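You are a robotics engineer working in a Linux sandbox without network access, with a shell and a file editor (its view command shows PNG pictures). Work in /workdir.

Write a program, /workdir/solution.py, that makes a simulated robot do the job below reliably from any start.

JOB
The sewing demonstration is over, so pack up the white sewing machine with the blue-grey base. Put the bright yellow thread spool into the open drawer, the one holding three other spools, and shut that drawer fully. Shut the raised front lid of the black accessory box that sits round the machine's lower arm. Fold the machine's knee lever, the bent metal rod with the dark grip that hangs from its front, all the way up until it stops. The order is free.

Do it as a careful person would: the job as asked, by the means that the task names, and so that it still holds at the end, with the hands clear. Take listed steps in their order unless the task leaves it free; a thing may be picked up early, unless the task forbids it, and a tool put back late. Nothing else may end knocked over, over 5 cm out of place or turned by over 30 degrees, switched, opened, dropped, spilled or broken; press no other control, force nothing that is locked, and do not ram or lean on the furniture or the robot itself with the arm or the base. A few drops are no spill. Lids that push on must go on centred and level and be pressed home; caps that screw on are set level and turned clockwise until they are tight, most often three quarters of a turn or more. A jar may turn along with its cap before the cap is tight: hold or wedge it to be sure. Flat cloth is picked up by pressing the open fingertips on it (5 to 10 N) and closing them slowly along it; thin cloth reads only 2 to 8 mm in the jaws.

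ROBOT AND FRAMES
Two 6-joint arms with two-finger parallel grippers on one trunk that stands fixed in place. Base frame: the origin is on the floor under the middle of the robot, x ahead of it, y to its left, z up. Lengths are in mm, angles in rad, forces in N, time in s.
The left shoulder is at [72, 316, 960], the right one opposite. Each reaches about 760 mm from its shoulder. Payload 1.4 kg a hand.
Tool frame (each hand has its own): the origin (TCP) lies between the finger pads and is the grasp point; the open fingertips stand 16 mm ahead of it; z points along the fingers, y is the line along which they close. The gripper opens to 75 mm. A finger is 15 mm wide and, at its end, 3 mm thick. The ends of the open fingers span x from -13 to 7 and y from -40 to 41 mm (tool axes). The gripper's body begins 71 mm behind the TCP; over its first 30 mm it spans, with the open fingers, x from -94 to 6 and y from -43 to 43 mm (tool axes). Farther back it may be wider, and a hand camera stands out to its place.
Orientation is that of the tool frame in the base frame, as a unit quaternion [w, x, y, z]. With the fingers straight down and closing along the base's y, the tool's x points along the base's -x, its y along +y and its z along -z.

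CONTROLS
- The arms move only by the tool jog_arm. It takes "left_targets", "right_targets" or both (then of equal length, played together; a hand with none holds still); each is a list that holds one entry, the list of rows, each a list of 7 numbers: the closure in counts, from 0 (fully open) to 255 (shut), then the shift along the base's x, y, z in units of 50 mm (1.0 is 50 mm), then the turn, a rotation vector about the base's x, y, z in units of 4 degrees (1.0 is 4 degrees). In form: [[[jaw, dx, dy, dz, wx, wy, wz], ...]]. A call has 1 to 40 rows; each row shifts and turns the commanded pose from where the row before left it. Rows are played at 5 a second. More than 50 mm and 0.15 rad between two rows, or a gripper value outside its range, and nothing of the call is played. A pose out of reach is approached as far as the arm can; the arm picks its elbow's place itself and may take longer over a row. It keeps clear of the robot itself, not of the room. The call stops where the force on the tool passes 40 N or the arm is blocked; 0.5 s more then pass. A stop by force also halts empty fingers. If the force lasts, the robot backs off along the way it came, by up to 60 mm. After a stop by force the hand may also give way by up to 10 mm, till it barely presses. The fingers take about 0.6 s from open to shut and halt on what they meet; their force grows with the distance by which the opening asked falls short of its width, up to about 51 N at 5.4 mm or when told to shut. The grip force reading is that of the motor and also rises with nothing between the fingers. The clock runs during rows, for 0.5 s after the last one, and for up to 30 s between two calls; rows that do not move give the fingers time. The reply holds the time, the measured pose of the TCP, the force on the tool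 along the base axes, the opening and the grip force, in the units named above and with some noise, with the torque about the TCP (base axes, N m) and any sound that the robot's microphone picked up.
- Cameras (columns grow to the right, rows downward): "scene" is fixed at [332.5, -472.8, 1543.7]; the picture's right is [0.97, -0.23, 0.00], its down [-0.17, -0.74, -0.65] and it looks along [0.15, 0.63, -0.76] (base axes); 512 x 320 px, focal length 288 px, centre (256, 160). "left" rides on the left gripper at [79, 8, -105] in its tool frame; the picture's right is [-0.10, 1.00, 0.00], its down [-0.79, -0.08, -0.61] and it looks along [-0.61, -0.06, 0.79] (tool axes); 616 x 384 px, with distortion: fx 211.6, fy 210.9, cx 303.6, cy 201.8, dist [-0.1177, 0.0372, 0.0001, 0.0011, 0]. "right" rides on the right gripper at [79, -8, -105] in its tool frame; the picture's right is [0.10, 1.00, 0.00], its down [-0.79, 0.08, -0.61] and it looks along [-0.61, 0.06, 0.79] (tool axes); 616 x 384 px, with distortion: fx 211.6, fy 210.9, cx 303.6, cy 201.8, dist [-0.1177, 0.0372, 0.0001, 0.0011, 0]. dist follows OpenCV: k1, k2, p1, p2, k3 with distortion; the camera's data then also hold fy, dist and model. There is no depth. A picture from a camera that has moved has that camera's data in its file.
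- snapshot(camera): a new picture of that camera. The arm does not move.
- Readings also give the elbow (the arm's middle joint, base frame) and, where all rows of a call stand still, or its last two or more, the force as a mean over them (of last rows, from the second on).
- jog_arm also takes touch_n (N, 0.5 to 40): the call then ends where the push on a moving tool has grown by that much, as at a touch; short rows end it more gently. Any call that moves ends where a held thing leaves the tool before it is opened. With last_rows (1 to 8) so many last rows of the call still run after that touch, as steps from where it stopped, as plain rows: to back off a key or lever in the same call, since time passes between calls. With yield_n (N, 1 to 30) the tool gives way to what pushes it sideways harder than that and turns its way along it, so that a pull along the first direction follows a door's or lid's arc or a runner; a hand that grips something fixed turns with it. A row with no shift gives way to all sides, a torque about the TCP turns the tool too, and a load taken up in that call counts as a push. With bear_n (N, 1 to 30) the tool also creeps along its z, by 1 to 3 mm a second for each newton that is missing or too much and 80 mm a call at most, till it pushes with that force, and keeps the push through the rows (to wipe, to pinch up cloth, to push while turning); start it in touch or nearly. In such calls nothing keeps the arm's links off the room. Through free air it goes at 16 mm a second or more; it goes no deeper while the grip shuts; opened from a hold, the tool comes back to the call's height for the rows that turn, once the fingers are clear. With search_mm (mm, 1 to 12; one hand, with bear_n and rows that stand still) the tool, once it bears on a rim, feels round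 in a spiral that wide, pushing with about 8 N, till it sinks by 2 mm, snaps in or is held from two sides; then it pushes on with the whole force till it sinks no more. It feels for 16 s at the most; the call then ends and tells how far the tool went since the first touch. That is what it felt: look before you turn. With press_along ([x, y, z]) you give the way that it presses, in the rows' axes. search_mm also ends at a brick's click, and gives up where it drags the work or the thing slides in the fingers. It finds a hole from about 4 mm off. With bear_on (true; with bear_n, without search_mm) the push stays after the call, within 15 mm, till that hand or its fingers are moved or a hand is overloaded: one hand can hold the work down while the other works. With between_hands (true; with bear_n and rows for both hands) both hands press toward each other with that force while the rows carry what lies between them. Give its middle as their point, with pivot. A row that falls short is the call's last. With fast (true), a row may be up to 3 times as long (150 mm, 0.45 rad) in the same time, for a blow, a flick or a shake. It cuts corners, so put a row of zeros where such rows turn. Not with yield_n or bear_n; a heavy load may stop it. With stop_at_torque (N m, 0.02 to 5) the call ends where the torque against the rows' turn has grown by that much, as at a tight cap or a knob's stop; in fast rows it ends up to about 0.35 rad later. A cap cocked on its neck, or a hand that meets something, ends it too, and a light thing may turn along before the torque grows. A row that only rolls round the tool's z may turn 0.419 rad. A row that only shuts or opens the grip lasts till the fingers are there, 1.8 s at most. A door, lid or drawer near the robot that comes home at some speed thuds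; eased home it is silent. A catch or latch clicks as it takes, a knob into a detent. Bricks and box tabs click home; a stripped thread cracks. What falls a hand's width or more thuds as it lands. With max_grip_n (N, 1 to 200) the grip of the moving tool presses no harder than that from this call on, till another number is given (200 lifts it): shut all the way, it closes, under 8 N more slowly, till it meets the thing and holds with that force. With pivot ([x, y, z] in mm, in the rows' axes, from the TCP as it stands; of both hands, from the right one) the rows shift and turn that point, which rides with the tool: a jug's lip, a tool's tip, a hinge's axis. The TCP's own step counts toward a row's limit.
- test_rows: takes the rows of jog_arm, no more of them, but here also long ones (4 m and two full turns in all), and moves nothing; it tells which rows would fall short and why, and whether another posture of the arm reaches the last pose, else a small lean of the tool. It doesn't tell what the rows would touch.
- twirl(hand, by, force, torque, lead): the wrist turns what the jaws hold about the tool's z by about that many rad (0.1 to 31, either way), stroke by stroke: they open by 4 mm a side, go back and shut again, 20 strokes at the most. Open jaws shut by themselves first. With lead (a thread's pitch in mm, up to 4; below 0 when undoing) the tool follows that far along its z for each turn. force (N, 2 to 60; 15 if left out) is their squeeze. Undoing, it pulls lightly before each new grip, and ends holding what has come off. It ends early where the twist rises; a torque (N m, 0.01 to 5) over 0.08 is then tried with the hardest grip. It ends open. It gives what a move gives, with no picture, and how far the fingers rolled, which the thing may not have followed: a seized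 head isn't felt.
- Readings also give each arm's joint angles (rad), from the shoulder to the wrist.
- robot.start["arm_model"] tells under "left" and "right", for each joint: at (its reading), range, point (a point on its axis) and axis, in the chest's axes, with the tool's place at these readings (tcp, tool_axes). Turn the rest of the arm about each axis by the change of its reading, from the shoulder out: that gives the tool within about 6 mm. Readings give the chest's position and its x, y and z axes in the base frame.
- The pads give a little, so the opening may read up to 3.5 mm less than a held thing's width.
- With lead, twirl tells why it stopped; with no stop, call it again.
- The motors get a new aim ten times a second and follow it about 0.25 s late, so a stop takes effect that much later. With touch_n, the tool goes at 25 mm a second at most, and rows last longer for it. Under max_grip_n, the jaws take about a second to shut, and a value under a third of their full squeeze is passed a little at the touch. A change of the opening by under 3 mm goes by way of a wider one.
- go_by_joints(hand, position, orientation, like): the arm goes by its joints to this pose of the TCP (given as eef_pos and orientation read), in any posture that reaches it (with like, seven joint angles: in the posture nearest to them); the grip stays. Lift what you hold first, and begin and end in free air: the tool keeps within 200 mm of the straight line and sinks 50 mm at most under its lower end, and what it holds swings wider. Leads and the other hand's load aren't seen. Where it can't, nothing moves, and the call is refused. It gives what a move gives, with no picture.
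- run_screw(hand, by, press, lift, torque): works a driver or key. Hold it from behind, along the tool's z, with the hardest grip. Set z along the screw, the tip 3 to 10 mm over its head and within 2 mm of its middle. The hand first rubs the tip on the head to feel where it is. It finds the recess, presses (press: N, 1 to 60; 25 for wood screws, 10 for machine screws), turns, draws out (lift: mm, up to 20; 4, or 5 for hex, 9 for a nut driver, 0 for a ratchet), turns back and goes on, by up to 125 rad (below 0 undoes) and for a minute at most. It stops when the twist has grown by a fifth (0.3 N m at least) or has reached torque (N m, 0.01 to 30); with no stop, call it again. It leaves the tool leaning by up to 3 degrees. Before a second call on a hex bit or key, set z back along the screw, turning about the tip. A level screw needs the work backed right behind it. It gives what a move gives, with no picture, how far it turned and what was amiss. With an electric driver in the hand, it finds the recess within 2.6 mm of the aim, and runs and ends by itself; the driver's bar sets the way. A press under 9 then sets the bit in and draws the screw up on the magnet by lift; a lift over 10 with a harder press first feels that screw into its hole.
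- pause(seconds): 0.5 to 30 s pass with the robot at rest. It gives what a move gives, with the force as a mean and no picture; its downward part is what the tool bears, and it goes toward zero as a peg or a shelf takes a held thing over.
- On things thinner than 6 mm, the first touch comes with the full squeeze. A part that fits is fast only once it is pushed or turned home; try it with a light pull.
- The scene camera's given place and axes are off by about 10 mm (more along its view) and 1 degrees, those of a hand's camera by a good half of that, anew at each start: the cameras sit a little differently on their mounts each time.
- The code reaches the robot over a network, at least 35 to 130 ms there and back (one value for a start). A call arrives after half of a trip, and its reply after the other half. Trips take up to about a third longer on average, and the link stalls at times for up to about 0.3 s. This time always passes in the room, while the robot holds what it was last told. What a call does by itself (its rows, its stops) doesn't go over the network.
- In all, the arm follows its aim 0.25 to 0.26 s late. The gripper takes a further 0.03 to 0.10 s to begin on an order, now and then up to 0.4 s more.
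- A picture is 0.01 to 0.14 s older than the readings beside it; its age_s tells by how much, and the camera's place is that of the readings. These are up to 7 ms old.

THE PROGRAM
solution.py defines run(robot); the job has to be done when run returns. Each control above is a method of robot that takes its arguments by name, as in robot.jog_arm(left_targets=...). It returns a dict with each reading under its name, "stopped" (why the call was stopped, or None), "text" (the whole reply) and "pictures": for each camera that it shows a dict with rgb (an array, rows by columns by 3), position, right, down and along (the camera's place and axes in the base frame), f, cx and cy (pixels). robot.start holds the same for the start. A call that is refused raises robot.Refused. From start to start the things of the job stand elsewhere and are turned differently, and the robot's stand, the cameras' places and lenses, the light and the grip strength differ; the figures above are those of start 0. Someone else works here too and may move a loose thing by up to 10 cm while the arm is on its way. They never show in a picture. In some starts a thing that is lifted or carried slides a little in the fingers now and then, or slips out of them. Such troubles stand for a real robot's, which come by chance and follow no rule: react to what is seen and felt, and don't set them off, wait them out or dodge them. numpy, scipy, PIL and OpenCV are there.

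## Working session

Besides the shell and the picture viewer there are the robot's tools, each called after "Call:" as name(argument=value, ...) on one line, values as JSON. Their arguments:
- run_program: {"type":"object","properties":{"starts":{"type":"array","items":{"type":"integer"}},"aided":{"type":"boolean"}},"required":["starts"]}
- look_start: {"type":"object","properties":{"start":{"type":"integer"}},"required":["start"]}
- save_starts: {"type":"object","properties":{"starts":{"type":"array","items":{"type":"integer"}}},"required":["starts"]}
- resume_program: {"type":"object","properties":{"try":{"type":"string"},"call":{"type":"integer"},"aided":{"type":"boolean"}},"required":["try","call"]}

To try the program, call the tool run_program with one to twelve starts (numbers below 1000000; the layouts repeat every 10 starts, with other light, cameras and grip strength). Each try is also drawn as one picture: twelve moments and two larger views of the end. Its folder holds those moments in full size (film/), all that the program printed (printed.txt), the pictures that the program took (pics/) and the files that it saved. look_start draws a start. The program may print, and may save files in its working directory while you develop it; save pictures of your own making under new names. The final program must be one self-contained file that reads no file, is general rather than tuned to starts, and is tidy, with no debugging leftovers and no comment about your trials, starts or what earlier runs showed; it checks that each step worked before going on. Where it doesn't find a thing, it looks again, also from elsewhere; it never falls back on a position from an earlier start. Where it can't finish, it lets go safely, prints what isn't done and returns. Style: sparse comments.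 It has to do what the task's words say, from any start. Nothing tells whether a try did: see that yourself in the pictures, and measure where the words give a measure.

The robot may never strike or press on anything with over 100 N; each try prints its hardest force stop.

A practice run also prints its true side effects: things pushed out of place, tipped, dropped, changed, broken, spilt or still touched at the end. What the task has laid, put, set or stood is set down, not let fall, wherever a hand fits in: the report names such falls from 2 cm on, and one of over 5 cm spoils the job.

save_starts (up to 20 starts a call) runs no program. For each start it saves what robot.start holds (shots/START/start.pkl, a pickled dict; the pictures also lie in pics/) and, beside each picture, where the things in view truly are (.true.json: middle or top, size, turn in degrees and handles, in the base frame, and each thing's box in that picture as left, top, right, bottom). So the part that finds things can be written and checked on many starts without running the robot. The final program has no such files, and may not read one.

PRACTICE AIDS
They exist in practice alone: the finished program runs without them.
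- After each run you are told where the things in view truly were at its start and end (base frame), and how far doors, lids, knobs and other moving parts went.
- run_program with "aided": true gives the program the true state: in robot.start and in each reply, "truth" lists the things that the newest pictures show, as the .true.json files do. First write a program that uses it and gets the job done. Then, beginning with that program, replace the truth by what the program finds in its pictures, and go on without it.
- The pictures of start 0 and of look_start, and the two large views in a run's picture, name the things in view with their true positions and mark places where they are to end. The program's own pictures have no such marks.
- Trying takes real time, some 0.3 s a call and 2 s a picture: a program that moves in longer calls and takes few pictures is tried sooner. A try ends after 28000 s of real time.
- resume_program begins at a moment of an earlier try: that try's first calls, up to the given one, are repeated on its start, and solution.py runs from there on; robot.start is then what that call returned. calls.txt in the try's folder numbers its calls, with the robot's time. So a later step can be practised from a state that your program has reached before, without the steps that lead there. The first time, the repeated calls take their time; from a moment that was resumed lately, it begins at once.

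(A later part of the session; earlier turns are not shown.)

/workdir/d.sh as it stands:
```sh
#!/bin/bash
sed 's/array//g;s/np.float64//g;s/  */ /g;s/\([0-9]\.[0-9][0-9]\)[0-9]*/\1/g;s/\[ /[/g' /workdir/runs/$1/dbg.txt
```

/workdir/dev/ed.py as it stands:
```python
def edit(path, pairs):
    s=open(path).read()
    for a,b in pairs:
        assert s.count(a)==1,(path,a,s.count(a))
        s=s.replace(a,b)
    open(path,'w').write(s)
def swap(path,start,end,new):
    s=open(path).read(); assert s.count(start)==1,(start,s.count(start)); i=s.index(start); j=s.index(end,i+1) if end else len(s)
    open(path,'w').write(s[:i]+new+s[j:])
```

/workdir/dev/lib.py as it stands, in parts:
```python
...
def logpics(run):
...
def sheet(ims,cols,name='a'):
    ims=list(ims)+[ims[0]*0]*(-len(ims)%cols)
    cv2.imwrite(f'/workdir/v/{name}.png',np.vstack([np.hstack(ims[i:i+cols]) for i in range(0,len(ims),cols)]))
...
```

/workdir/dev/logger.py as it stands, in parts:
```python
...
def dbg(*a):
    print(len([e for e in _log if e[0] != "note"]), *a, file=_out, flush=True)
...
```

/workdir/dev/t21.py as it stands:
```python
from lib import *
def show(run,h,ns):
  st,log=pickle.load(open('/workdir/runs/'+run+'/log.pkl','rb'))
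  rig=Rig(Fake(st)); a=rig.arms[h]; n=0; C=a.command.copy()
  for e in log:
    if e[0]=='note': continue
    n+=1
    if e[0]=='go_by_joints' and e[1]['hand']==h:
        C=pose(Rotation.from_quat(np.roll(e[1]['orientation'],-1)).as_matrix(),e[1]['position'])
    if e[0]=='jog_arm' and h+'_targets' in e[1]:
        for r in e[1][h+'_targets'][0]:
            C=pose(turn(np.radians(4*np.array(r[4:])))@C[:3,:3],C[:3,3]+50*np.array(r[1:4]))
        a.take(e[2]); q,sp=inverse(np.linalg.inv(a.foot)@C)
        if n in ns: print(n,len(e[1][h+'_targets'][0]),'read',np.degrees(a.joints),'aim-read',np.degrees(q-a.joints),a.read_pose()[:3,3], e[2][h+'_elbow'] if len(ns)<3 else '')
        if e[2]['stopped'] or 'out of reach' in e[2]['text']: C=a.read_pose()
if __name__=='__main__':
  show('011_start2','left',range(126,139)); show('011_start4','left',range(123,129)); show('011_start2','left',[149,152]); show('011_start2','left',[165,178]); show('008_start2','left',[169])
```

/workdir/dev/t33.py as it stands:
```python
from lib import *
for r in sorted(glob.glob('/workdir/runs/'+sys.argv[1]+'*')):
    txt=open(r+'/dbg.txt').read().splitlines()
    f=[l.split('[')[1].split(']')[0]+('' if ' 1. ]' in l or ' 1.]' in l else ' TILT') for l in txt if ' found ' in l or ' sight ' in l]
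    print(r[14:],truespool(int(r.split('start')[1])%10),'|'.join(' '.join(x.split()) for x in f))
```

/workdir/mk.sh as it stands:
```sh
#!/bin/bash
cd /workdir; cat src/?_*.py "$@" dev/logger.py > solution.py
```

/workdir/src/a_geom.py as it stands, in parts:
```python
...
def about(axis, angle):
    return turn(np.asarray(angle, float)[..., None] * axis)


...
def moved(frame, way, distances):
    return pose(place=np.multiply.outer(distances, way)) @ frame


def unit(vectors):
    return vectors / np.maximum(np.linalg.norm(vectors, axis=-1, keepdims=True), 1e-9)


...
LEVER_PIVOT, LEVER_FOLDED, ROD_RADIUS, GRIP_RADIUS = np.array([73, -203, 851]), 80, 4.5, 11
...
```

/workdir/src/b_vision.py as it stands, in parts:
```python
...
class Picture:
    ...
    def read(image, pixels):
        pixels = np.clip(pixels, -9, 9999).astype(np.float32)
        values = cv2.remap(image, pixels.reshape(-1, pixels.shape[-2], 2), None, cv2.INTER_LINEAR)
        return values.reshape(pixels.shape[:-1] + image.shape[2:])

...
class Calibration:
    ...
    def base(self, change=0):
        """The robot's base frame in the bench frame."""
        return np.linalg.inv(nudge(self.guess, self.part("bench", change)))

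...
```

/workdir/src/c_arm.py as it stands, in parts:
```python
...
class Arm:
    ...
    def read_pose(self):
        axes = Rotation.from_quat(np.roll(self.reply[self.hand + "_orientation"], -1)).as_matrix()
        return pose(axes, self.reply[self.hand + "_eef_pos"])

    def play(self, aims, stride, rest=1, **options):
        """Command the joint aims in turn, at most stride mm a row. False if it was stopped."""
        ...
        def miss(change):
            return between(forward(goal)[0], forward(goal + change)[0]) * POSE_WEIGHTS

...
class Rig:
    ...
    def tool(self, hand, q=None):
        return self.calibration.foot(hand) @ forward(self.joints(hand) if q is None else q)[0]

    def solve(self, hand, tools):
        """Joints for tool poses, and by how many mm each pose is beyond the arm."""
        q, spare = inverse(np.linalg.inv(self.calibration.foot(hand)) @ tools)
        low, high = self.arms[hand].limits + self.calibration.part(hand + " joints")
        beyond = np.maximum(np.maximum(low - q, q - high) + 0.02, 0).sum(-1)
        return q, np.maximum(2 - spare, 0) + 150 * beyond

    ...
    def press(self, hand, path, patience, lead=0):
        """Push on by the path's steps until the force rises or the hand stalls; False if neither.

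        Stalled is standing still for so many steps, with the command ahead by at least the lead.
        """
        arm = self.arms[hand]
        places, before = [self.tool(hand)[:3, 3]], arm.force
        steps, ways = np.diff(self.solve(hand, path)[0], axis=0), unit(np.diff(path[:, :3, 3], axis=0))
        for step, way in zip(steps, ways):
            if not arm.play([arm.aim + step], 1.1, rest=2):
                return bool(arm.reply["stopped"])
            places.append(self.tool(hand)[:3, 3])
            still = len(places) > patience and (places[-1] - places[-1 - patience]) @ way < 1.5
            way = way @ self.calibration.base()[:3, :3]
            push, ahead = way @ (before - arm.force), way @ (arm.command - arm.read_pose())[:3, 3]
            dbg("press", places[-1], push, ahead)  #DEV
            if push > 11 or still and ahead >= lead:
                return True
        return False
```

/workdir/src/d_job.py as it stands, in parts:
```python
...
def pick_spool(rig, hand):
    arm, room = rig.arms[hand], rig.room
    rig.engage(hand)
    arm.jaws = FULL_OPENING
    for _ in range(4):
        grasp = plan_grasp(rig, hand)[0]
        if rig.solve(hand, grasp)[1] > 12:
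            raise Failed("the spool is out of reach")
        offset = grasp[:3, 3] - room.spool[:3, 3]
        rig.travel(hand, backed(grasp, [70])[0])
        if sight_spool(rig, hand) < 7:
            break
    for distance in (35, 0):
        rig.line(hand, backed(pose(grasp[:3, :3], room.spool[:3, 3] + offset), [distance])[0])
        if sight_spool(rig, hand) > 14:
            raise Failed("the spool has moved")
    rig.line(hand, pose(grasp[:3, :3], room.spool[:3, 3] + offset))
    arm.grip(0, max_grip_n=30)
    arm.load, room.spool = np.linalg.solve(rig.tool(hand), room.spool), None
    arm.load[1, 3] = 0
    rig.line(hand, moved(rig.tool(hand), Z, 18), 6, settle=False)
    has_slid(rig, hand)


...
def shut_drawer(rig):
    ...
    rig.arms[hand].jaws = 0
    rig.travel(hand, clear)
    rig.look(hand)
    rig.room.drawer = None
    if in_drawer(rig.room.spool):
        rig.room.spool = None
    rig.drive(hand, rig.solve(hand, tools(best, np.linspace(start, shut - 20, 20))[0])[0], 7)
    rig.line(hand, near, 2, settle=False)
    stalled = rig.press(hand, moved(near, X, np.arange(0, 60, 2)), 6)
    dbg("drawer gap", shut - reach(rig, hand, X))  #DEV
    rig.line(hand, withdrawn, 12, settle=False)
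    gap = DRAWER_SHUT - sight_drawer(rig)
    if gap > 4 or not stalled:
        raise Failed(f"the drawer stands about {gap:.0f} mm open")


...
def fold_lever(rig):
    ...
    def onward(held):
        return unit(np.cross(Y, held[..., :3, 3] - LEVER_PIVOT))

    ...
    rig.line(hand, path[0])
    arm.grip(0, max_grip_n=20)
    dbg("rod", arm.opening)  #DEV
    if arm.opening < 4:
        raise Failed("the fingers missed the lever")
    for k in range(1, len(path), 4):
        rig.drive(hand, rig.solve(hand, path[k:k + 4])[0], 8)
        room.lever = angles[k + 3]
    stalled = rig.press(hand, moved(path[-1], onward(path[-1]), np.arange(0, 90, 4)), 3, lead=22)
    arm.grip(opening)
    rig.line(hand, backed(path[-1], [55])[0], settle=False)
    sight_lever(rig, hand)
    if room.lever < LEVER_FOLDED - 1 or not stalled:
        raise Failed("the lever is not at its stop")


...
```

```bash
cd /workdir; for r in runs/014*; do r=${r#runs/}; echo == $r $(./d.sh $r | grep "FAILED\|SLID\|unseen\|!!" | grep -v "None {'heard\|None {'sound" | cut -c1-200); done; cd dev; python3 t33.py 014; cd ..; ./d.sh 014_start101 | grep -B8 -A4 '!!.*force' | cut -c1-200; ./d.sh 014_start107 | sed -n '/STEP folding/,$p' | cut -c1-150; cd dev; python3 t25.py | tail -10
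```

```text
== 014_start100
== 014_start101 107 !! 208.3 stopped in row 6 (right hand): the force on the tool passed its limit at 40 N (the readings are from after the stop); the commanded pose is now the measured one {'stopped in row 6 (right
== 014_start102
== 014_start103
== 014_start104
== 014_start105
== 014_start106
== 014_start107
== 014_start108
== 014_start109 72 hold [-0.5 -4.8 -3.7] 32.5 1.42 9.18 SLID
014_start100 [ 33.8 156.1 833. ] 33.4 155.7 833.5|33.3 155.8 834.6|33.5 154.8 834.6|33.7 156.2 834.1|-88.5 83.5 657.8
014_start101 [ 23. 229. 833.] 23.3 228.8 833.5|23.2 229.5 833.3|23.6 229.5 832.3|23.9 229. 833.9|-68.3 14.8 661.2
014_start102 [ 29. 142. 833.] 28.9 141.2 833.5|27.3 142. 834.3|26.2 141.9 834.1|26.9 141.8 833.5|-55.4 28.5 661.2
014_start103 [ 35.9 183.2 833. ] 35.9 182.5 833.4|36. 182.9 834.5|35.9 183. 834.6|36.6 183.5 833.9|-84.8 67.3 658.2
014_start104 [ 15.2  67.7 833. ] 12.7 67.4 835.3|12.9 68.4 834.4|13.5 67.1 834.3|13.7 66.8 833.9|-93.2 74.4 658.8
014_start105 [ 33. 231. 833.] 32.7 230.7 833.8|32.3 231.1 831.6|32.9 230.2 832.2|33.7 230.2 831.9|-71.4 15.7 658.4
014_start106 [ 21.3 168.6 833. ] 20.2 168.3 833.9|20.1 169.5 835.|20.7 168.9 834.6|20.3 169.5 834.3|-87.4 75.2 657.8
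014_start107 [ 23. 202. 833.] 21.7 201.8 834.2|21.2 201.5 833.2|21.2 201.8 833.|19.9 198.6 831.6|-40. -46.7 662.7
014_start108 [ 23. 165. 833.] 23. 164.7 833.3|21.8 164.8 832.9|20. 163.5 832.6|22.5 163.8 832.7|-54.5 -21.2 660.7
014_start109 [ 19.  91. 833.] 17.8 90.9 835.3|16. 90.7 835.2|16.5 90.7 834.7|17.4 90.3 833.9|-57.8 -106. 661.
94 hand right {'left': (([120. , 685. , -30.1, 79.6, 8.8]), (-166.57)), 'right': (([17.9, 656.7, -0.2, 74.5, 14.6]), (20.15))}
97 look right 0.79 moved [0.4 0.1 -0.2] [-1.3 1.1 -2.8]
101 press [-21.1 16.7 655.5] -1.42 3.65
102 press [-19.3 16.1 655.3] 0.17 3.91
103 press [-18. 16.7 654.3] 0.67 3.76
104 press [-16.6 16.9 654. ] 0.43 4.32
105 press [-14.2 15.7 654.2] -0.22 3.97
106 press [-13.5 16.2 654. ] 9.11 5.23
107 !! 208.3 stopped in row 6 (right hand): the force on the tool passed its limit at 40 N (the readings are from after the stop); the commanded pose is now the measured one {'stopped in row 6 (right 
107 drawer gap 0.46
112 look right 0.92 moved [-0.5 0.2 -0.1] [0.7 1.1 1.4]
112 drawer shift 151.0 0.51 0.19
112 STEP shutting the lid
140 STEP folding the knee lever
141 hand right {'left': (([1. , -54.5, -34.7, 94.6, 30. ]), (-1179.99)), 'right': (([1. , -57.9, -0.1, 88.2, 3.9]), (16.90))}
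144 look right 0.95 moved [-0. 0.2 0.2] [0.5 0.5 -0.7]
144 lever angle 0.5 0.39 0.10
148 rod 20.8
153 press [-218.2 -206.1 994.3] 1.56 2.89
154 press [-217.9 -206.8 994.3] 3.89 6.58
155 press [-217.4 -206.5 994.7] 2.94 10.09
156 press [-216.9 -206.8 995.1] 3.77 13.59
157 press [-216. -206.7 995.1] 5.66 17.19
158 press [-215.4 -206.6 995.5] 5.64 20.60
159 press [-214.4 -206.4 996.5] 8.06 23.83
160 press [-213.5 -206. 996.2] 8.32 26.96
161 press [-212. -206.9 997.3] 8.42 29.33
162 press [-211.3 -206.8 997.2] 10.43 32.53
163 press [-207.2 -207.7 1000.8] 2.51 31.62
164 press [-191.4 -210.2 1002.8] 14.77 26.45
170 look right 0.68 moved [0.3 0.2 -0. ] [0.8 -1. -1.7]
170 lever angle 80.0 0.35 0.10
170 STEP drawing the hands clear
171 cpu 20.57
014_start100 left elbow 88 17/100/8 22/102/4 25/109/4 23/113/4 24/3/5 26/3/4 27/3/5 27/4/5 29/2/5 33/0/6 37/0/6 16/22/3
014_start101 right elbow 46 5/112/7 5/110/6 12/108/4 5/114/8 5/3/11 7/2/10 11/0/12 15/0/12 18/0/15 22/0/16 26/0/16 9/17/4
014_start102 right elbow 57 4/112/5 10/111/7 14/109/5 7/114/3 9/2/9 13/1/10 17/0/11 20/1/10 23/0/11 12/13/2
014_start103 left elbow 39 17/66/12 20/72/9 24/79/4 14/80/4 15/3/9 14/5/14 16/3/15 17/3/11 19/2/6 22/1/12 26/0/12 29/0/13 13/21/6
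014_start104 right elbow 51 4/110/7 6/107/9 20/104/5 10/114/8 10/4/9 12/3/8 12/3/10 16/0/11 20/1/14 23/0/11 17/9/3
014_start105 right elbow 21 4/109/6 6/108/4 13/110/4 5/117/9 6/2/11 9/0/10 12/0/13 15/1/13 18/1/13 22/1/16 25/1/14 28/1/19 30/2/17 34/1/17 36/1/18 38/2/16 37/8/15 35/6/16 43/6/10 44/1/12 6/45/3
014_start106 left elbow 65 16/93/9 18/94/8 28/97/5 19/100/5 19/4/5 20/2/6 20/4/4 22/2/7 20/6/11 22/2/9 26/1/6 29/0/11 33/0/11 21/16/5
014_start107 right elbow 26 4/107/5 6/107/5 14/109/4 4/117/9 5/1/10 8/0/13 11/1/12 14/0/13 17/1/14 21/1/14 24/1/17 27/1/16 29/2/16 33/1/19 32/5/8 31/16/25 13/20/3
014_start108 right elbow 43 7/107/5 9/109/5 15/113/6 5/120/9 6/2/12 8/1/11 11/1/14 14/1/14 18/1/13 21/1/17 25/1/17 28/1/18 7/23/2
014_start109 right elbow 57 9/111/5 6/108/6 11/106/7 11/105/8 13/1/9 15/1/11 19/1/12 21/1/13 25/1/12 13/12/3
```

```bash
cd /workdir && ./d.sh 014_start109 | sed -n '/STEP putting/,/STEP setting/p' | grep -v "look" | cut -c1-150; for r in runs/014*; do r=${r#runs/}; echo $r $(./d.sh $r | sed -n '/STEP shutting the drawer/,/STEP shutting the lid/p' | grep "press\|gap" | awk '{if($2=="press") printf "%s/%s ", substr($3,2), $6; else print $0}'); done; cd dev; python3 - <<'E'
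from lib import *
P=logpics('/workdir/runs/014_start109')
ks=[k for k,p in enumerate(P) if p.name!='scene' and 18<p.opening<40]
sheet([cv2.resize(P[k].rgb[90:290,190:420].astype(np.uint8)[::-1,::-1,::-1],None,fx=1.8,fy=1.8,interpolation=cv2.INTER_CUBIC) for k in [ks[0]-1]+ks+[ks[-1]+1]],4)
E
```

```text
41 STEP putting the spool into the drawer
42 setting left [-47.2 -41.9 -0.3 51.9 -0.2 -0. ] 13.31 tilt 1.89
42 setting right [-46.2 -48.2 0.3 52.5 0.2 -0. ] 13.62 tilt 2.51
48 found [17.8 90.9 835.3] [0. 0. 1.] 16.30
48 grasp left [-15.5 43.1 0. ] 11.59
48 grasp right [46.7 93.8 3.9] -16.75
48 grasp left [-15.2 43. 0. ] 11.59
51 sight [16. 90.7 835.2] [0. 0. 1.] 2.25
58 sight [16.5 90.7 834.7] [0. 0. 1.] -2.89
63 sight [17.4 90.3 833.9] [0. 0. 1.] -4.40
72 hold [-0.5 -4.8 -3.7] 32.5 1.42 9.18 SLID
72 setting left [-59.2 -105.7 -27.3 51.5 2. -0.2] 9.46 tilt 10.11
75 hold [0.4 -1.2 1.4] 32.5 0.93 0.56 
80 lower [-93.6 -103.3 858.4] [1.9 -0.1 5.1] [-1.1 1.2 -0.2] 32.5
82 lower [-88.6 -103.3 825.9] [-0. -0. 0.5] [-5.1 2.5 1. ] 32.5
87 lower [-83.7 -103.3 793.4] [1.6 -3.5 3.3] [0.1 0.8 -0.2] 32.5
92 lower [-78.7 -103.3 760.9] [0.2 -1.5 2.6] [-2.7 3.1 0.6] 32.5
97 lower [-73.8 -103.3 728.4] [-2.1 3.4 -4.9] [3.3 -2.6 -1.1] 32.5
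100 lower [-68.8 -103.3 695.9] [0.2 -0.7 0.6] [1.7 -0.1 0.7] 32.5
105 lower [-63.9 -103.3 675.4] [3.7 -0.9 4.9] [-5. 3.1 2.6] 32.5
110 lower [-63.9 -103.3 662.4] [-1. -1.4 0.4] [1.9 -0.6 -2.4] 32.5
114 left at [-60.2 -107.1 661.1]
117 sight [-57.8 -106. 661. ] [0. 0. 1.] -1.20
117 STEP setting the spool down
014_start100 -28.5/0.45 -27./] -22.7/0.25 -22.1/0.50 -18.9/] -17.4/] -17./0.63 -11.8/0.14 -10.5/0.30 -9./0.02 -7.7/1.31 -7.3/2.48 -7.2/3.63 -7.2/3.86 -7.3/4.19 -6.8/5.26 -7./] 120 drawer gap -5.58
014_start101 -21.1/-1.42 -19.3/0.17 -18./0.67 -16.6/] -14.2/-0.22 -13.5/] 107 drawer gap 0.46
014_start102 -23.6/2.39 -22.2/1.03 -19.5/2.45 -17.7/2.90 -16./1.80 -15.7/6.80 -15.3/8.05 -14.8/10.37 -15.3/11.19 131 drawer gap 1.83
014_start103 -25.8/-0.42 -24.1/-0.78 -21.1/-0.74 -19.7/] -18.1/-0.09 -17./-0.77 -13.8/-0.94 -12.3/-0.53 -11.1/-0.12 -8.3/0.00 -8.4/1.06 -8.3/2.03 -8.3/2.79 -8.1/3.94 -8.3/4.33 -7.5/4.66 118 drawer gap -5.60
014_start104 -22.7/2.40 -19.5/0.76 -19.5/1.37 -17.2/2.44 -14.7/2.07 -14.2/2.32 -14.5/8.84 -14.2/] -14.1/12.91 131 drawer gap 0.83
014_start105 -23.3/0.71 -21.7/-0.76 -19.3/0.11 -16.9/] -15.8/-0.90 -13.2/3.25 -13.3/9.36 -13.5/12.55 112 drawer gap 0.10
014_start106 -25.7/] -24./1.39 -21.8/1.18 -20./1.26 -17.4/0.57 -15.2/] -13.2/0.78 -11./1.02 -8.8/1.10 -7.8/2.75 -7.8/2.56 -7.8/3.91 -7./4.90 -7.2/5.76 -7.2/7.22 -6.4/7.67 109 drawer gap -6.80
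014_start107 -21.7/-1.67 -19.6/0.57 -17.3/-0.85 -14.7/0.83 -14.3/1.92 -14.3/] -13.5/11.07 114 drawer gap 0.18
014_start108 -22.9/] -21.9/0.85 -18.5/0.95 -16.9/-0.27 -15.1/1.28 -14./5.28 -13.6/8.47 -13.4/11.41 112 drawer gap 0.03
014_start109 -26.4/-2.63 -23.8/-3.29 -21.8/-0.52 -19.2/1.17 -17.6/-1.21 -14.9/-1.71 -12.4/] -12.8/3.91 -12.9/-0.06 -12.5/6.36 -12./6.49 -12./8.52 -12.1/7.52 137 drawer gap 2.15
```

View /workdir/v/a.png

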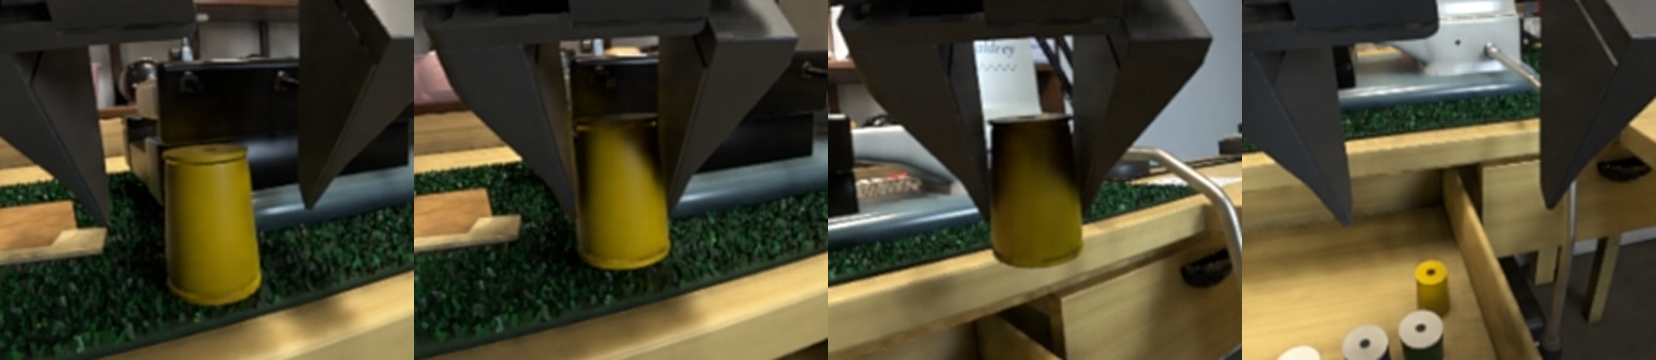

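```bash
cd /workdir/dev; cat > t24.py <<'E'
from t21 import *
np.set_printoptions(precision=2, suppress=True, linewidth=200)
show('014_start109','left',list(range(64,70))+list(range(83,98)))
E
python3 t24.py; cd ..; for r in runs/01[34]*; do r=${r#runs/}; echo $r $(./d.sh $r | grep lower | python3 -c "
import sys,re,numpy as np
print(*['%.0f'%np.linalg.norm([float(x) for x in re.findall(r'\[([^]]*)\]',l)[1].split()]) for l in sys.stdin])"); done
```

```text
64 3 read [-15.41  69.21  36.21  31.11  90.68  -3.38] aim-read [-0.01  0.03 -0.97  0.63  0.3   0.22] [687.6 122.  841.8] 
65 3 read [-15.41  68.81  35.98  32.09  90.68  -3.38] aim-read [-0.01  0.27 -2.4   1.26  0.3   0.22] [686.2 123.  845.3] 
66 2 read [-15.41  68.93  36.21  31.63  90.68  -3.38] aim-read [-0.01  1.18 -3.49  1.72  0.3   0.22] [686.9 122.2 844.5] 
67 2 read [-15.41  69.1   34.32  32.03  90.79  -3.38] aim-read [-0.01  1.16 -2.56  1.63  0.19  0.22] [691.4 121.3 853.6] 
68 3 read [-15.41  69.21  35.92  32.2   91.02  -3.38] aim-read [-0.01  1.27 -3.03  1.74 -0.04  0.22] [685.1 122.9 842. ] 
69 6 read [-15.41  69.33  35.18  32.89  90.91  -3.38] aim-read [-0.01  1.16 -2.28  1.05  0.07  0.22] [684.4 122.2 842.8] 
83 6 read [-36.61  61.59  65.78   0.11  83.69  -7.22] aim-read [ 0.28  1.15 -0.67 -0.67  0.35  0.32] [587.2 -75.6 803.8] 
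84 2 read [-36.5   62.11  65.78  -0.92  83.91  -6.82] aim-read [ 0.16  1.31 -0.83  0.22  0.12  0.03] [588.8 -75.7 801.3] 
85 3 read [-36.5   62.51  65.89   0.    83.4   -7.39] aim-read [ 0.16  1.05 -1.06  0.97 -0.25 -0.21] [585.8 -72.1 793.6] 
86 3 read [-36.38  62.51  65.72   0.52  83.8   -6.99] aim-read [ 0.05  0.11 -1.16  0.45  0.22  0.19] [585.4 -71.9 793.5] 
87 3 read [-36.73  62.4   64.97  -0.17  83.51  -7.39] aim-read [-0.17 -0.01 -0.56 -0.18 -0.27 -0.05] [588.8 -77.8 801.1] 
88 7 read [-36.21  66.58  64.97  -3.72  83.91  -6.82] aim-read [ 0.24  1.1  -1.78  0.11  0.31  0.25] [590.4 -72.3 765.3] 
89 2 read [-35.98  67.32  63.43  -2.69  84.32  -6.88] aim-read [ 0.01  0.96 -1.41  0.45 -0.09 -0.31] [593.1 -73.5 765.8] 
90 2 read [-36.38  67.21  63.43  -3.5   83.63  -7.22] aim-read [-0.25  0.27 -0.42  0.09 -0.45  0.03] [593.9 -76.8 768.4] 
91 3 read [-36.1   67.21  64.29  -3.38  84.09  -6.59] aim-read [ 0.01  0.27 -1.    1.22 -0.03  0.14] [590.9 -72.3 762.2] 
92 3 read [-36.38  67.21  62.91  -2.12  83.69  -6.99] aim-read [-0.25  0.27 -0.92  0.22 -0.46 -0.3 ] [592.2 -76.5 768.3] 
93 7 read [-35.98  72.31  60.62  -5.1   83.97  -6.88] aim-read [ 0.31  0.86 -0.63 -0.82  0.55  0.35] [596.9 -75.3 735.8] 
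94 2 read [-35.98  72.42  60.62  -6.19  84.32  -6.7 ] aim-read [ 0.31  1.14 -0.77  0.01  0.35  0.32] [599.1 -77.5 738.5] 
95 3 read [-35.98  72.71  60.5   -4.58  83.97  -6.47] aim-read [ 0.31  1.11 -0.74 -0.01 -0.13  0.09] [594.8 -73.2 731.1] 
96 3 read [-35.92  72.88  60.39  -6.02  84.32  -6.82] aim-read [ 0.25  0.94 -0.62 -0.14  0.28 -0.34] [598.4 -75.7 733.2] 
97 3 read [-35.81  72.82  60.91  -5.1   84.09  -6.82] aim-read [ 0.13  0.11 -0.27  0.38 -0.25  0.28] [595.  -71.2 728. ] 
013_start10 1 1 1 1 1 1 1 1
013_start11 3 2 1 1 1 3 1 1
013_start13 1 0 2 1 1 2 4 1
013_start6 1 1 1 1 1 1 1 3
013_start7 1 5 1 2 1 1 4 3
013_start8 1 4 0 3 1 1 4 1
013_start9 4 2 1 1 0 1 1 2
014_start100 1 1 1 1 4 1 1 1
014_start101 0 1 1 1 1 1 1 1
014_start102 3 5 3 4 1 1 9 2
014_start103 1 1 1 1 4 1 1 1
014_start104 1 1 1 1 1 1 6 4
014_start105 4 1 1 1 2 1 1 1
014_start106 1 1 1 2 1 1 1 1
014_start107 1 1 1 1 3 0 1 4
014_start108 1 1 1 1 1 4 5 1
014_start109 5 0 5 3 6 1 6 2
```

```bash
cd /workdir/dev; python3 - <<'E'
exec(open('ed.py').read())
edit('../src/c_arm.py',[
("""        for _ in range(4):
            if np.linalg.norm(miss(self.joints - goal)) < tolerance:
                break
            error = telling @ (goal - self.joints)
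            way = np.sign(error) * (abs(error) > np.radians(0.08))
            self.play([self.aim + way * (abs(error) + np.maximum(0.5 * self.FRICTION - way * self.slack, 0))], 8)
""","""        gain, way = np.ones(6), np.zeros(6)
        for _ in range(5):
            if np.linalg.norm(miss(self.joints - goal)) < tolerance:
                break
            error = telling @ (goal - self.joints)
            gain[way * error < 0] *= 0.55
            way = np.sign(error) * (abs(error) > np.radians(0.08))
            step = abs(error) + np.maximum(0.5 * self.FRICTION - way * self.slack, 0)
            self.play([self.aim + gain * way * step], 3)
"""),
("""        steps, ways = np.diff(self.solve(hand, path)[0], axis=0), unit(np.diff(path[:, :3, 3], axis=0))
        for step, way in zip(steps, ways):
""","""        stride = path[1, :3, 3] - path[0, :3, 3]
        way = unit(stride) @ self.calibration.base()[:3, :3]
        for step in np.diff(self.solve(hand, path)[0], axis=0):
"""),
("""        places, before = [self.tool(hand)[:3, 3]], arm.force
""",""),
("""        for step in np.diff(self.solve""","""        depths, before = [way @ arm.read_pose()[:3, 3]], arm.force
        for step in np.diff(self.solve"""),
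("""            places.append(self.tool(hand)[:3, 3])
            still = len(places) > patience and (places[-1] - places[-1 - patience]) @ way < 1.5
            way = way @ self.calibration.base()[:3, :3]
            push, ahead = way @ (before - arm.force), way @ (arm.command - arm.read_pose())[:3, 3]
            dbg("press", places[-1], push, ahead)  #DEV
            if push > 11 or still and ahead >= lead:
""","""            depths.append(way @ arm.read_pose()[:3, 3])
            slow = len(depths) > patience and np.diff(depths)[-patience:].mean() < np.linalg.norm(stride) / 3
            push, ahead = way @ (before - arm.force), way @ arm.command[:3, 3] - depths[-1]
            dbg("press", "%.1f/%.0f/%.0f" % (depths[-1] - depths[0], push, ahead))  #DEV
            if push > 9 or slow and ahead >= lead:
"""),
('''"""Push on by the path's steps until the force rises or the hand stalls; False if neither.

        Stalled is standing still for so many steps, with the command ahead by at least the lead.
''','''"""Push on in steps along a straight path until the force rises or the hand stalls.

        Stalled is hardly moving for so many steps, with the command ahead by at least the lead.
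        False if neither came about.
'''),
])
edit('../src/d_job.py',[("np.arange(0, 60, 2)), 6)","np.arange(60)), 14)"),
("""    stalled = rig.press(hand, moved(path[-1], onward(path[-1]), np.arange(0, 90, 4)), 3, lead=22)
""","""    breakaway = np.interp(angles[0], [60, LEVER_FOLDED], [14, 24])
    stalled = rig.press(hand, moved(path[-1], onward(path[-1]), np.arange(0, 90, 4)), 3, breakaway)
""")])
E
sed -n '/def press/,$p' ../src/c_arm.py; cd ..; ./mk.sh
```

```text
    def press(self, hand, path, patience, lead=0):
        """Push on in steps along a straight path until the force rises or the hand stalls.

        Stalled is hardly moving for so many steps, with the command ahead by at least the lead.
        False if neither came about.
        """
        arm = self.arms[hand]
        stride = path[1, :3, 3] - path[0, :3, 3]
        way = unit(stride) @ self.calibration.base()[:3, :3]
        depths, before = [way @ arm.read_pose()[:3, 3]], arm.force
        for step in np.diff(self.solve(hand, path)[0], axis=0):
            if not arm.play([arm.aim + step], 1.1, rest=2):
                return bool(arm.reply["stopped"])
            depths.append(way @ arm.read_pose()[:3, 3])
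            slow = len(depths) > patience and np.diff(depths)[-patience:].mean() < np.linalg.norm(stride) / 3
            push, ahead = way @ (before - arm.force), way @ arm.command[:3, 3] - depths[-1]
            dbg("press", "%.1f/%.0f/%.0f" % (depths[-1] - depths[0], push, ahead))  #DEV
            if push > 9 or slow and ahead >= lead:
                return True
        return False
```

Call:
run_program(starts=[109,107,101,200,203,205])

```text
start 109: the program ran to its end; ended at 437 s after 215 calls; force stops 0; side effects: none; picture: runs/015_start109/film.png
truly, at the start (base frame, mm): thread spool middle [689.0, 122.0, 833.0], turned -103.0 degrees; notions drawer top [670.0, 31.0, 634.0], turned -90.0 degrees; notions drawer middle [666.0, 31.0, 665.0], slid to 150.0 (shut 0.0, open 270.0); accessory box front lid middle [727.0, 51.0, 875.0], turned to 100.0 degrees (shut 0.0, open 100.0); folding knee lever arm middle [701.0, -172.0, 851.0], turned to -0.0 degrees (shut 0.0, open 80.0); knee lever middle [556.0, -172.0, 657.0], turned to -0.0 degrees (shut 0.0, open 12.0); leather strap middle [580.0, -565.0, 801.0], turned -86.0 degrees; repair ticket middle [734.0, -385.0, 801.0], its own corners [[682.0, -353.0, 800.0], [687.0, -423.0, 800.0], [787.0, -416.0, 800.0], [782.0, -346.0, 800.0]], 100% lying open; tape measure middle [620.0, 120.0, 667.0], turned -80.0 degrees; leather strap middle [575.0, -625.0, 801.0], turned -95.0 degrees; leather offcut middle [795.0, 215.0, 812.0], turned -90.0 degrees; pencil middle [570.0, 20.0, 638.0], turned -87.0 degrees; leather patch middle [796.0, 213.0, 809.0], turned -90.0 degrees; full bobbin middle [754.0, 91.0, 835.0], turned -90.0 degrees; full bobbin middle [710.0, -578.0,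 809.0], turned -90.0 degrees; leather tab middle [560.0, -685.0, 801.0], turned -83.0 degrees
truly, at the end (base frame, mm): notions drawer middle [816.0, 31.0, 665.0], slid to -0.0 (shut 0.0, open 270.0); accessory box front lid middle [753.0, 52.0, 863.0], turned to -0.0 degrees (shut 0.0, open 100.0); folding knee lever arm middle [734.0, -171.0, 893.0], turned to 80.0 degrees (shut 0.0, open 80.0); knee lever middle [518.0, -170.0, 1001.0], turned to -0.0 degrees (shut 0.0, open 12.0); leather strap middle [580.0, -565.0, 801.0], turned -86.0 degrees
truly, parts that move: notions drawer slides from 0 (shut) to 270 (open) mm: 150 at the start, -0 to 249.8 on the way, -0 at the end; accessory box front lid turns from 0 (shut) to 100 (open) degrees: 100 at the start, -0 to 100 on the way, -0 at the end; folding knee lever arm turns from 0 (shut) to 80 (open) degrees: -0 at the start, -0 to 80 on the way, 80 at the end; knee lever turns from 0 (shut) to 12 (open) degrees: -0 at the start, -0 to -0 on the way, -0 at the end; hand wheel turns from 0 (shut) to 360 (open) degrees: 0 at the start, 0 to 0 on the way, 0 at the end; stitch width slider slides from 0 (shut) to 62 (open) mm: 0 at the start, 0 to 0 on the way, 0 at the end; thread tension dial turns from 0 (shut) to 180 (open) degrees: 90 at the start, 90 to 90 on the way, 90 at the end; needle bar slides from -2 (shut) to 28 (open) mm: 0.1 at the start, 0.1 to 0.1 on the way, 0.1 at the end

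start 107: the program ran to its end; ended at 360 s after 169 calls; force stops 0; side effects: none; picture: runs/015_start107/film.png
truly, at the start (base frame, mm): thread spool middle [743.0, -17.0, 833.0], turned 107.0 degrees; notions drawer top [720.0, -219.0, 634.0], turned -90.0 degrees; notions drawer middle [716.0, -219.0, 665.0], slid to 150.0 (shut 0.0, open 270.0); accessory box front lid middle [777.0, -199.0, 875.0], turned to 100.0 degrees (shut 0.0, open 100.0); folding knee lever arm middle [751.0, -422.0, 851.0], turned to -0.0 degrees (shut 0.0, open 80.0); knee lever middle [606.0, -422.0, 657.0], turned to -0.0 degrees (shut 0.0, open 12.0); tape measure middle [670.0, -130.0, 667.0], turned -80.0 degrees; button thread spool middle [710.0, -262.0, 656.0], turned -90.0 degrees; button thread spool middle [700.0, -210.0, 656.0], turned -90.0 degrees; blind stitch box middle [784.0, 355.0, 912.0], turned -90.0 degrees; blind stitch box lid middle [784.0, 355.0, 917.0], turned -90.0 degrees; button thread spool middle [720.0, -314.0, 656.0], turned -90.0 degrees; buttonhole kit box lid middle [782.0, 387.0, 864.0], turned -90.0 degrees; buttonhole kit box middle [782.0, 387.0, 859.0], turned -90.0 degrees; stitch width slider middle [804.0, -309.0, 1033.0], slid to 0.0 (shut 0.0, open 62.0)
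truly, at the end (base frame, mm): thread spool middle [922.0, -235.0, 659.0], turned 83.0 degrees; notions drawer middle [866.0, -219.0, 665.0], slid to -0.0 (shut 0.0, open 270.0); accessory box front lid middle [805.0, -197.0, 863.0], turned to -0.0 degrees (shut 0.0, open 100.0); folding knee lever arm middle [786.0, -421.0, 893.0], turned to 80.0 degrees (shut 0.0, open 80.0); knee lever middle [570.0, -420.0, 1001.0], turned to -0.0 degrees (shut 0.0, open 12.0)
truly, parts that move: notions drawer slides from 0 (shut) to 270 (open) mm: 150 at the start, -0 to 248.5 on the way, -0 at the end; accessory box front lid turns from 0 (shut) to 100 (open) degrees: 100 at the start, -0 to 100 on the way, -0 at the end; folding knee lever arm turns from 0 (shut) to 80 (open) degrees: -0 at the start, -0 to 80 on the way, 80 at the end; knee lever turns from 0 (shut) to 12 (open) degrees: -0 at the start, -0 to -0 on the way, -0 at the end; stitch width slider slides from 0 (shut) to 62 (open) mm: 0 at the start, 0 to 0 on the way, 0 at the end; stitch length lever turns from 0 (shut) to 56 (open) degrees: 0 at the start, 0 to 0.1 on the way, 0.1 at the end; hand wheel turns from 0 (shut) to 360 (open) degrees: 0 at the start, 0 to 0 on the way, 0 at the end; bobbin cover lid turns from 0 (shut) to 110 (open) degrees: -0 at the start, -0 to -0 on the way, -0 at the end

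start 101: the program ran to its end; ended at 373 s after 182 calls; force stops 0; side effects: none; picture: runs/015_start101/film.png
truly, at the start (base frame, mm): thread spool middle [743.0, 10.0, 833.0], turned 0.0 degrees; notions drawer top [720.0, -219.0, 634.0], turned -90.0 degrees; notions drawer middle [716.0, -219.0, 665.0], slid to 150.0 (shut 0.0, open 270.0); accessory box front lid middle [777.0, -199.0, 875.0], turned to 100.0 degrees (shut 0.0, open 100.0); folding knee lever arm middle [751.0, -422.0, 851.0], turned to -0.0 degrees (shut 0.0, open 80.0); knee lever middle [606.0, -422.0, 657.0], turned to -0.0 degrees (shut 0.0, open 12.0); blind stitch box middle [784.0, 355.0, 912.0], turned -90.0 degrees; button thread spool middle [710.0, -262.0, 656.0], turned -90.0 degrees; blind stitch box lid middle [784.0, 355.0, 917.0], turned -90.0 degrees; tape measure middle [670.0, -130.0, 667.0], turned -80.0 degrees; button thread spool middle [700.0, -210.0, 656.0], turned -90.0 degrees; buttonhole kit box lid middle [782.0, 387.0, 864.0], turned -90.0 degrees; buttonhole kit box middle [782.0, 387.0, 859.0], turned -90.0 degrees; button thread spool middle [720.0, -314.0, 656.0], turned -90.0 degrees; stitch width slider middle [804.0, -309.0, 1033.0], slid to 0.0 (shut 0.0, open 62.0)
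truly, at the end (base frame, mm): thread spool middle [897.0, -204.0, 659.0], turned 14.0 degrees; notions drawer top [870.0, -219.0, 634.0], turned -90.0 degrees; notions drawer middle [866.0, -219.0, 665.0], slid to -0.0 (shut 0.0, open 270.0); accessory box front lid middle [804.0, -199.0, 863.0], turned to -0.0 degrees (shut 0.0, open 100.0); folding knee lever arm middle [787.0, -422.0, 893.0], turned to 80.0 degrees (shut 0.0, open 80.0); knee lever middle [571.0, -424.0, 1001.0], turned to -0.0 degrees (shut 0.0, open 12.0)
truly, parts that move: notions drawer slides from 0 (shut) to 270 (open) mm: 150 at the start, -0 to 247 on the way, -0 at the end; accessory box front lid turns from 0 (shut) to 100 (open) degrees: 100 at the start, -0 to 100 on the way, -0 at the end; folding knee lever arm turns from 0 (shut) to 80 (open) degrees: -0 at the start, -0 to 80 on the way, 80 at the end; knee lever turns from 0 (shut) to 12 (open) degrees: -0 at the start, -0 to 0.2 on the way, -0 at the end; stitch width slider slides from 0 (shut) to 62 (open) mm: 0 at the start, 0 to 0 on the way, 0 at the end; stitch length lever turns from 0 (shut) to 56 (open) degrees: 0 at the start, 0 to 0.1 on the way, 0.1 at the end; hand wheel turns from 0 (shut) to 360 (open) degrees: 0 at the start, 0 to 0 on the way, 0 at the end; clutch knob turns from 0 (shut) to 60 (open) degrees: 0 at the start, 0 to 0 on the way, 0 at the end

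start 200: the program ran to its end; ended at 346 s after 179 calls; force stops 0; side effects: none; picture: runs/015_start200/film.png
truly, at the start (base frame, mm): thread spool middle [436.0, 347.0, 833.0], turned 179.0 degrees; notions drawer top [523.0, 213.0, 634.0], turned -45.0 degrees; notions drawer middle [520.0, 210.0, 665.0], slid to 150.0 (shut 0.0, open 270.0); accessory box front lid middle [548.0, 268.0, 875.0], turned to 100.0 degrees (shut 0.0, open 100.0); folding knee lever arm middle [688.0, 91.0, 851.0], turned to -0.0 degrees (shut 0.0, open 80.0); blind stitch box lid middle [162.0, 664.0, 917.0], turned -45.0 degrees; buttonhole kit box lid middle [138.0, 685.0, 864.0], turned -45.0 degrees; lamp holder middle [317.0, 659.0, 850.0], turned -45.0 degrees; safety glasses middle [389.0, 565.0, 818.0], turned -142.0 degrees; needle bar middle [284.0, 796.0, 942.0], slid to 0.1 (shut -2.0, open 27.0); wrench socket middle [438.0, 631.0, 824.0], turned -45.0 degrees; wrench socket middle [452.0, 616.0, 824.0], turned -45.0 degrees; leather offcut middle [481.0, 431.0, 812.0], turned -45.0 degrees; wrench socket middle [464.0, 628.0, 824.0], turned -45.0 degrees; socket holder middle [467.0, 660.0, 812.0], turned -45.0 degrees; leather patch middle [483.0, 430.0, 809.0], turned -45.0 degrees
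truly, at the end (base frame, mm): notions drawer middle [626.0, 316.0, 665.0], slid to -0.0 (shut 0.0, open 270.0); accessory box front lid middle [567.0, 287.0, 863.0], turned to -0.0 degrees (shut 0.0, open 100.0); folding knee lever arm middle [712.0, 116.0, 893.0], turned to 80.0 degrees (shut 0.0, open 80.0); thread take-up lever middle [546.0, 331.0, 1061.0], slid to 0.1 (shut -2.0, open 30.0); thread tension dial middle [550.0, 384.0, 1045.0], turned to 90.0 degrees (shut 0.0, open 180.0); clamp lamp shade middle [439.0, 486.0, 1264.0], turned to 0.0 degrees (shut -30.0, open 30.0); needle bar middle [582.0, 352.0, 953.0], slid to 0.1 (shut -2.0, open 28.0); leather offcut middle [481.0, 431.0, 812.0], turned -45.0 degrees; presser foot middle [589.0, 361.0, 918.0], slid to -0.0 (shut 0.0, open 12.0); leather patch middle [483.0, 430.0, 809.0], turned -45.0 degrees; safety glasses middle [389.0, 565.0, 818.0], turned -142.0 degrees; blind stitch box lid middle [162.0, 664.0, 917.0], turned -45.0 degrees; bobbin cover lid middle [618.0, 316.0, 889.0], turned to -0.0 degrees (shut 0.0, open 110.0); stitch width slider middle [646.0, 209.0, 1033.0], slid to 0.0 (shut 0.0, open 62.0); accessory box middle [608.0, 326.0, 842.0], turned -45.0 degrees; lamp holder middle [317.0, 659.0, 850.0], turned -45.0 degrees
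truly, parts that move: notions drawer slides from 0 (shut) to 270 (open) mm: 150 at the start, -0 to 263.4 on the way, -0 at the end; accessory box front lid turns from 0 (shut) to 100 (open) degrees: 100 at the start, -0 to 100 on the way, -0 at the end; folding knee lever arm turns from 0 (shut) to 80 (open) degrees: -0 at the start, -0 to 80 on the way, 80 at the end; needle bar slides from -2 (shut) to 27 (open) mm: 0.1 at the start, 0.1 to 0.1 on the way, 0.1 at the end; clamp lamp shade turns from -30 (shut) to 30 (open) degrees: 0 at the start, 0 to 0 on the way, 0 at the end; thread tension dial turns from 0 (shut) to 180 (open) degrees: 90 at the start, 90 to 90 on the way, 90 at the end; presser foot slides from 0 (shut) to 12 (open) mm: -0 at the start, -0 to -0 on the way, -0 at the end; stitch width slider slides from 0 (shut) to 62 (open) mm: 0 at the start, 0 to 0 on the way, 0 at the end

start 203: the program ran to its end; ended at 404 s after 199 calls; force stops 0; side effects: none; picture: runs/015_start203/film.png
truly, at the start (base frame, mm): thread spool middle [489.0, 297.0, 833.0], turned -54.0 degrees; notions drawer top [593.0, 142.0, 634.0], turned -45.0 degrees; notions drawer middle [590.0, 139.0, 665.0], slid to 150.0 (shut 0.0, open 270.0); accessory box front lid middle [619.0, 197.0, 875.0], turned to 100.0 degrees (shut 0.0, open 100.0); folding knee lever arm middle [758.0, 20.0, 851.0], turned to -0.0 degrees (shut 0.0, open 80.0); blind stitch box lid middle [230.0, 597.0, 917.0], turned -46.0 degrees; buttonhole kit box lid middle [209.0, 614.0, 864.0], turned -45.0 degrees; lamp holder middle [387.0, 588.0, 850.0], turned -45.0 degrees; needle bar middle [355.0, 725.0, 942.0], slid to 0.1 (shut -2.0, open 27.0); safety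 glasses middle [460.0, 494.0, 818.0], turned -142.0 degrees; wrench socket middle [495.0, 574.0, 824.0], turned -45.0 degrees; divided tub middle [74.0, 781.0, 872.0], turned -45.0 degrees; wrench socket middle [509.0, 560.0, 824.0], turned -45.0 degrees; wrench socket middle [506.0, 586.0, 824.0], turned -45.0 degrees; sealed foot pack middle [441.0, 750.0, 891.0], turned -45.0 degrees; hemmer foot middle [259.0, 827.0, 875.0], turned -45.0 degrees
truly, at the end (base frame, mm): notions drawer middle [696.0, 245.0, 665.0], slid to -0.0 (shut 0.0, open 270.0); accessory box front lid middle [640.0, 216.0, 863.0], turned to -0.0 degrees (shut 0.0, open 100.0); folding knee lever arm middle [785.0, 46.0, 893.0], turned to 80.0 degrees (shut 0.0, open 80.0); blind stitch box lid middle [230.0, 597.0, 917.0], turned -46.0 degrees; buttonhole kit box lid middle [209.0, 614.0, 864.0], turned -45.0 degrees; clamp lamp shade middle [510.0, 415.0, 1264.0], turned to 0.0 degrees (shut -30.0, open 30.0); lamp holder middle [387.0, 588.0, 850.0], turned -45.0 degrees; safety glasses middle [460.0, 494.0, 818.0], turned -142.0 degrees; thread tension dial middle [622.0, 313.0, 1045.0], turned to 90.0 degrees (shut 0.0, open 180.0); leather offcut middle [553.0, 360.0, 812.0], turned -45.0 degrees; thread take-up lever middle [618.0, 260.0, 1061.0], slid to 0.1 (shut -2.0, open 30.0); leather patch middle [555.0, 359.0, 809.0], turned -45.0 degrees; clamp lamp upper arm middle [578.0, 573.0, 1258.0], turned to 0.0 degrees (shut -35.0, open 8.0); socket holder middle [538.0, 589.0, 812.0], turned -45.0 degrees; sealed foot pack middle [441.0, 750.0, 891.0], turned -45.0 degrees; needle bar middle [653.0, 282.0, 953.0], slid to 0.1 (shut -2.0, open 28.0)
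truly, parts that move: notions drawer slides from 0 (shut) to 270 (open) mm: 150 at the start, -0 to 262 on the way, -0 at the end; accessory box front lid turns from 0 (shut) to 100 (open) degrees: 100 at the start, -0 to 100 on the way, -0 at the end; folding knee lever arm turns from 0 (shut) to 80 (open) degrees: -0 at the start, -0 to 80 on the way, 80 at the end; needle bar slides from -2 (shut) to 27 (open) mm: 0.1 at the start, 0.1 to 0.1 on the way, 0.1 at the end; clamp lamp shade turns from -30 (shut) to 30 (open) degrees: 0 at the start, 0 to 0 on the way, 0 at the end; thread tension dial turns from 0 (shut) to 180 (open) degrees: 90 at the start, 90 to 90 on the way, 90 at the end; presser foot slides from 0 (shut) to 12 (open) mm: -0 at the start, -0 to -0 on the way, -0 at the end; stitch width slider slides from 0 (shut) to 62 (open) mm: 0 at the start, 0 to 0 on the way, 0 at the end

start 205: the program ran to its end; ended at 360 s after 166 calls; force stops 0; side effects: none; picture: runs/015_start205/film.png
truly, at the start (base frame, mm): thread spool middle [753.0, 12.0, 833.0], turned -90.0 degrees; notions drawer middle [716.0, -219.0, 665.0], slid to 150.0 (shut 0.0, open 270.0); accessory box front lid middle [777.0, -199.0, 875.0], turned to 100.0 degrees (shut 0.0, open 100.0); folding knee lever arm middle [751.0, -422.0, 851.0], turned to -0.0 degrees (shut 0.0, open 80.0); knee lever middle [606.0, -422.0, 657.0], turned to -0.0 degrees (shut 0.0, open 12.0); button thread spool middle [710.0, -262.0, 656.0], turned -90.0 degrees; tape measure middle [670.0, -130.0, 667.0], turned -80.0 degrees; button thread spool middle [700.0, -210.0, 656.0], turned -90.0 degrees; blind stitch box middle [784.0, 355.0, 912.0], turned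 -90.0 degrees; blind stitch box lid middle [784.0, 355.0, 917.0], turned -90.0 degrees; buttonhole kit box lid middle [782.0, 387.0, 864.0], turned -90.0 degrees; button thread spool middle [720.0, -314.0, 656.0], turned -90.0 degrees; buttonhole kit box middle [782.0, 387.0, 859.0], turned -90.0 degrees; stitch width slider middle [804.0, -309.0, 1033.0], slid to 0.0 (shut 0.0, open 62.0)
truly, at the end (base frame, mm): thread spool middle [902.0, -201.0, 659.0], turned -82.0 degrees; notions drawer top [870.0, -219.0, 634.0], turned -90.0 degrees; notions drawer middle [866.0, -219.0, 665.0], slid to -0.0 (shut 0.0, open 270.0); accessory box front lid middle [804.0, -198.0, 863.0], turned to -0.0 degrees (shut 0.0, open 100.0); folding knee lever arm middle [786.0, -422.0, 893.0], turned to 80.0 degrees (shut 0.0, open 80.0); knee lever middle [570.0, -422.0, 1001.0], turned to -0.0 degrees (shut 0.0, open 12.0)
truly, parts that move: notions drawer slides from 0 (shut) to 270 (open) mm: 150 at the start, -0 to 248.5 on the way, -0 at the end; accessory box front lid turns from 0 (shut) to 100 (open) degrees: 100 at the start, -0 to 100 on the way, -0 at the end; folding knee lever arm turns from 0 (shut) to 80 (open) degrees: -0 at the start, -0 to 80 on the way, 80 at the end; knee lever turns from 0 (shut) to 12 (open) degrees: -0 at the start, -0 to -0 on the way, -0 at the end; stitch width slider slides from 0 (shut) to 62 (open) mm: 0 at the start, 0 to 0 on the way, 0 at the end; stitch length lever turns from 0 (shut) to 56 (open) degrees: 0 at the start, 0 to 0.1 on the way, 0.1 at the end; hand wheel turns from 0 (shut) to 360 (open) degrees: 0 at the start, 0 to 0 on the way, 0 at the end; bobbin cover lid turns from 0 (shut) to 110 (open) degrees: -0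 at the start, -0 to -0 on the way, -0 at the end
```

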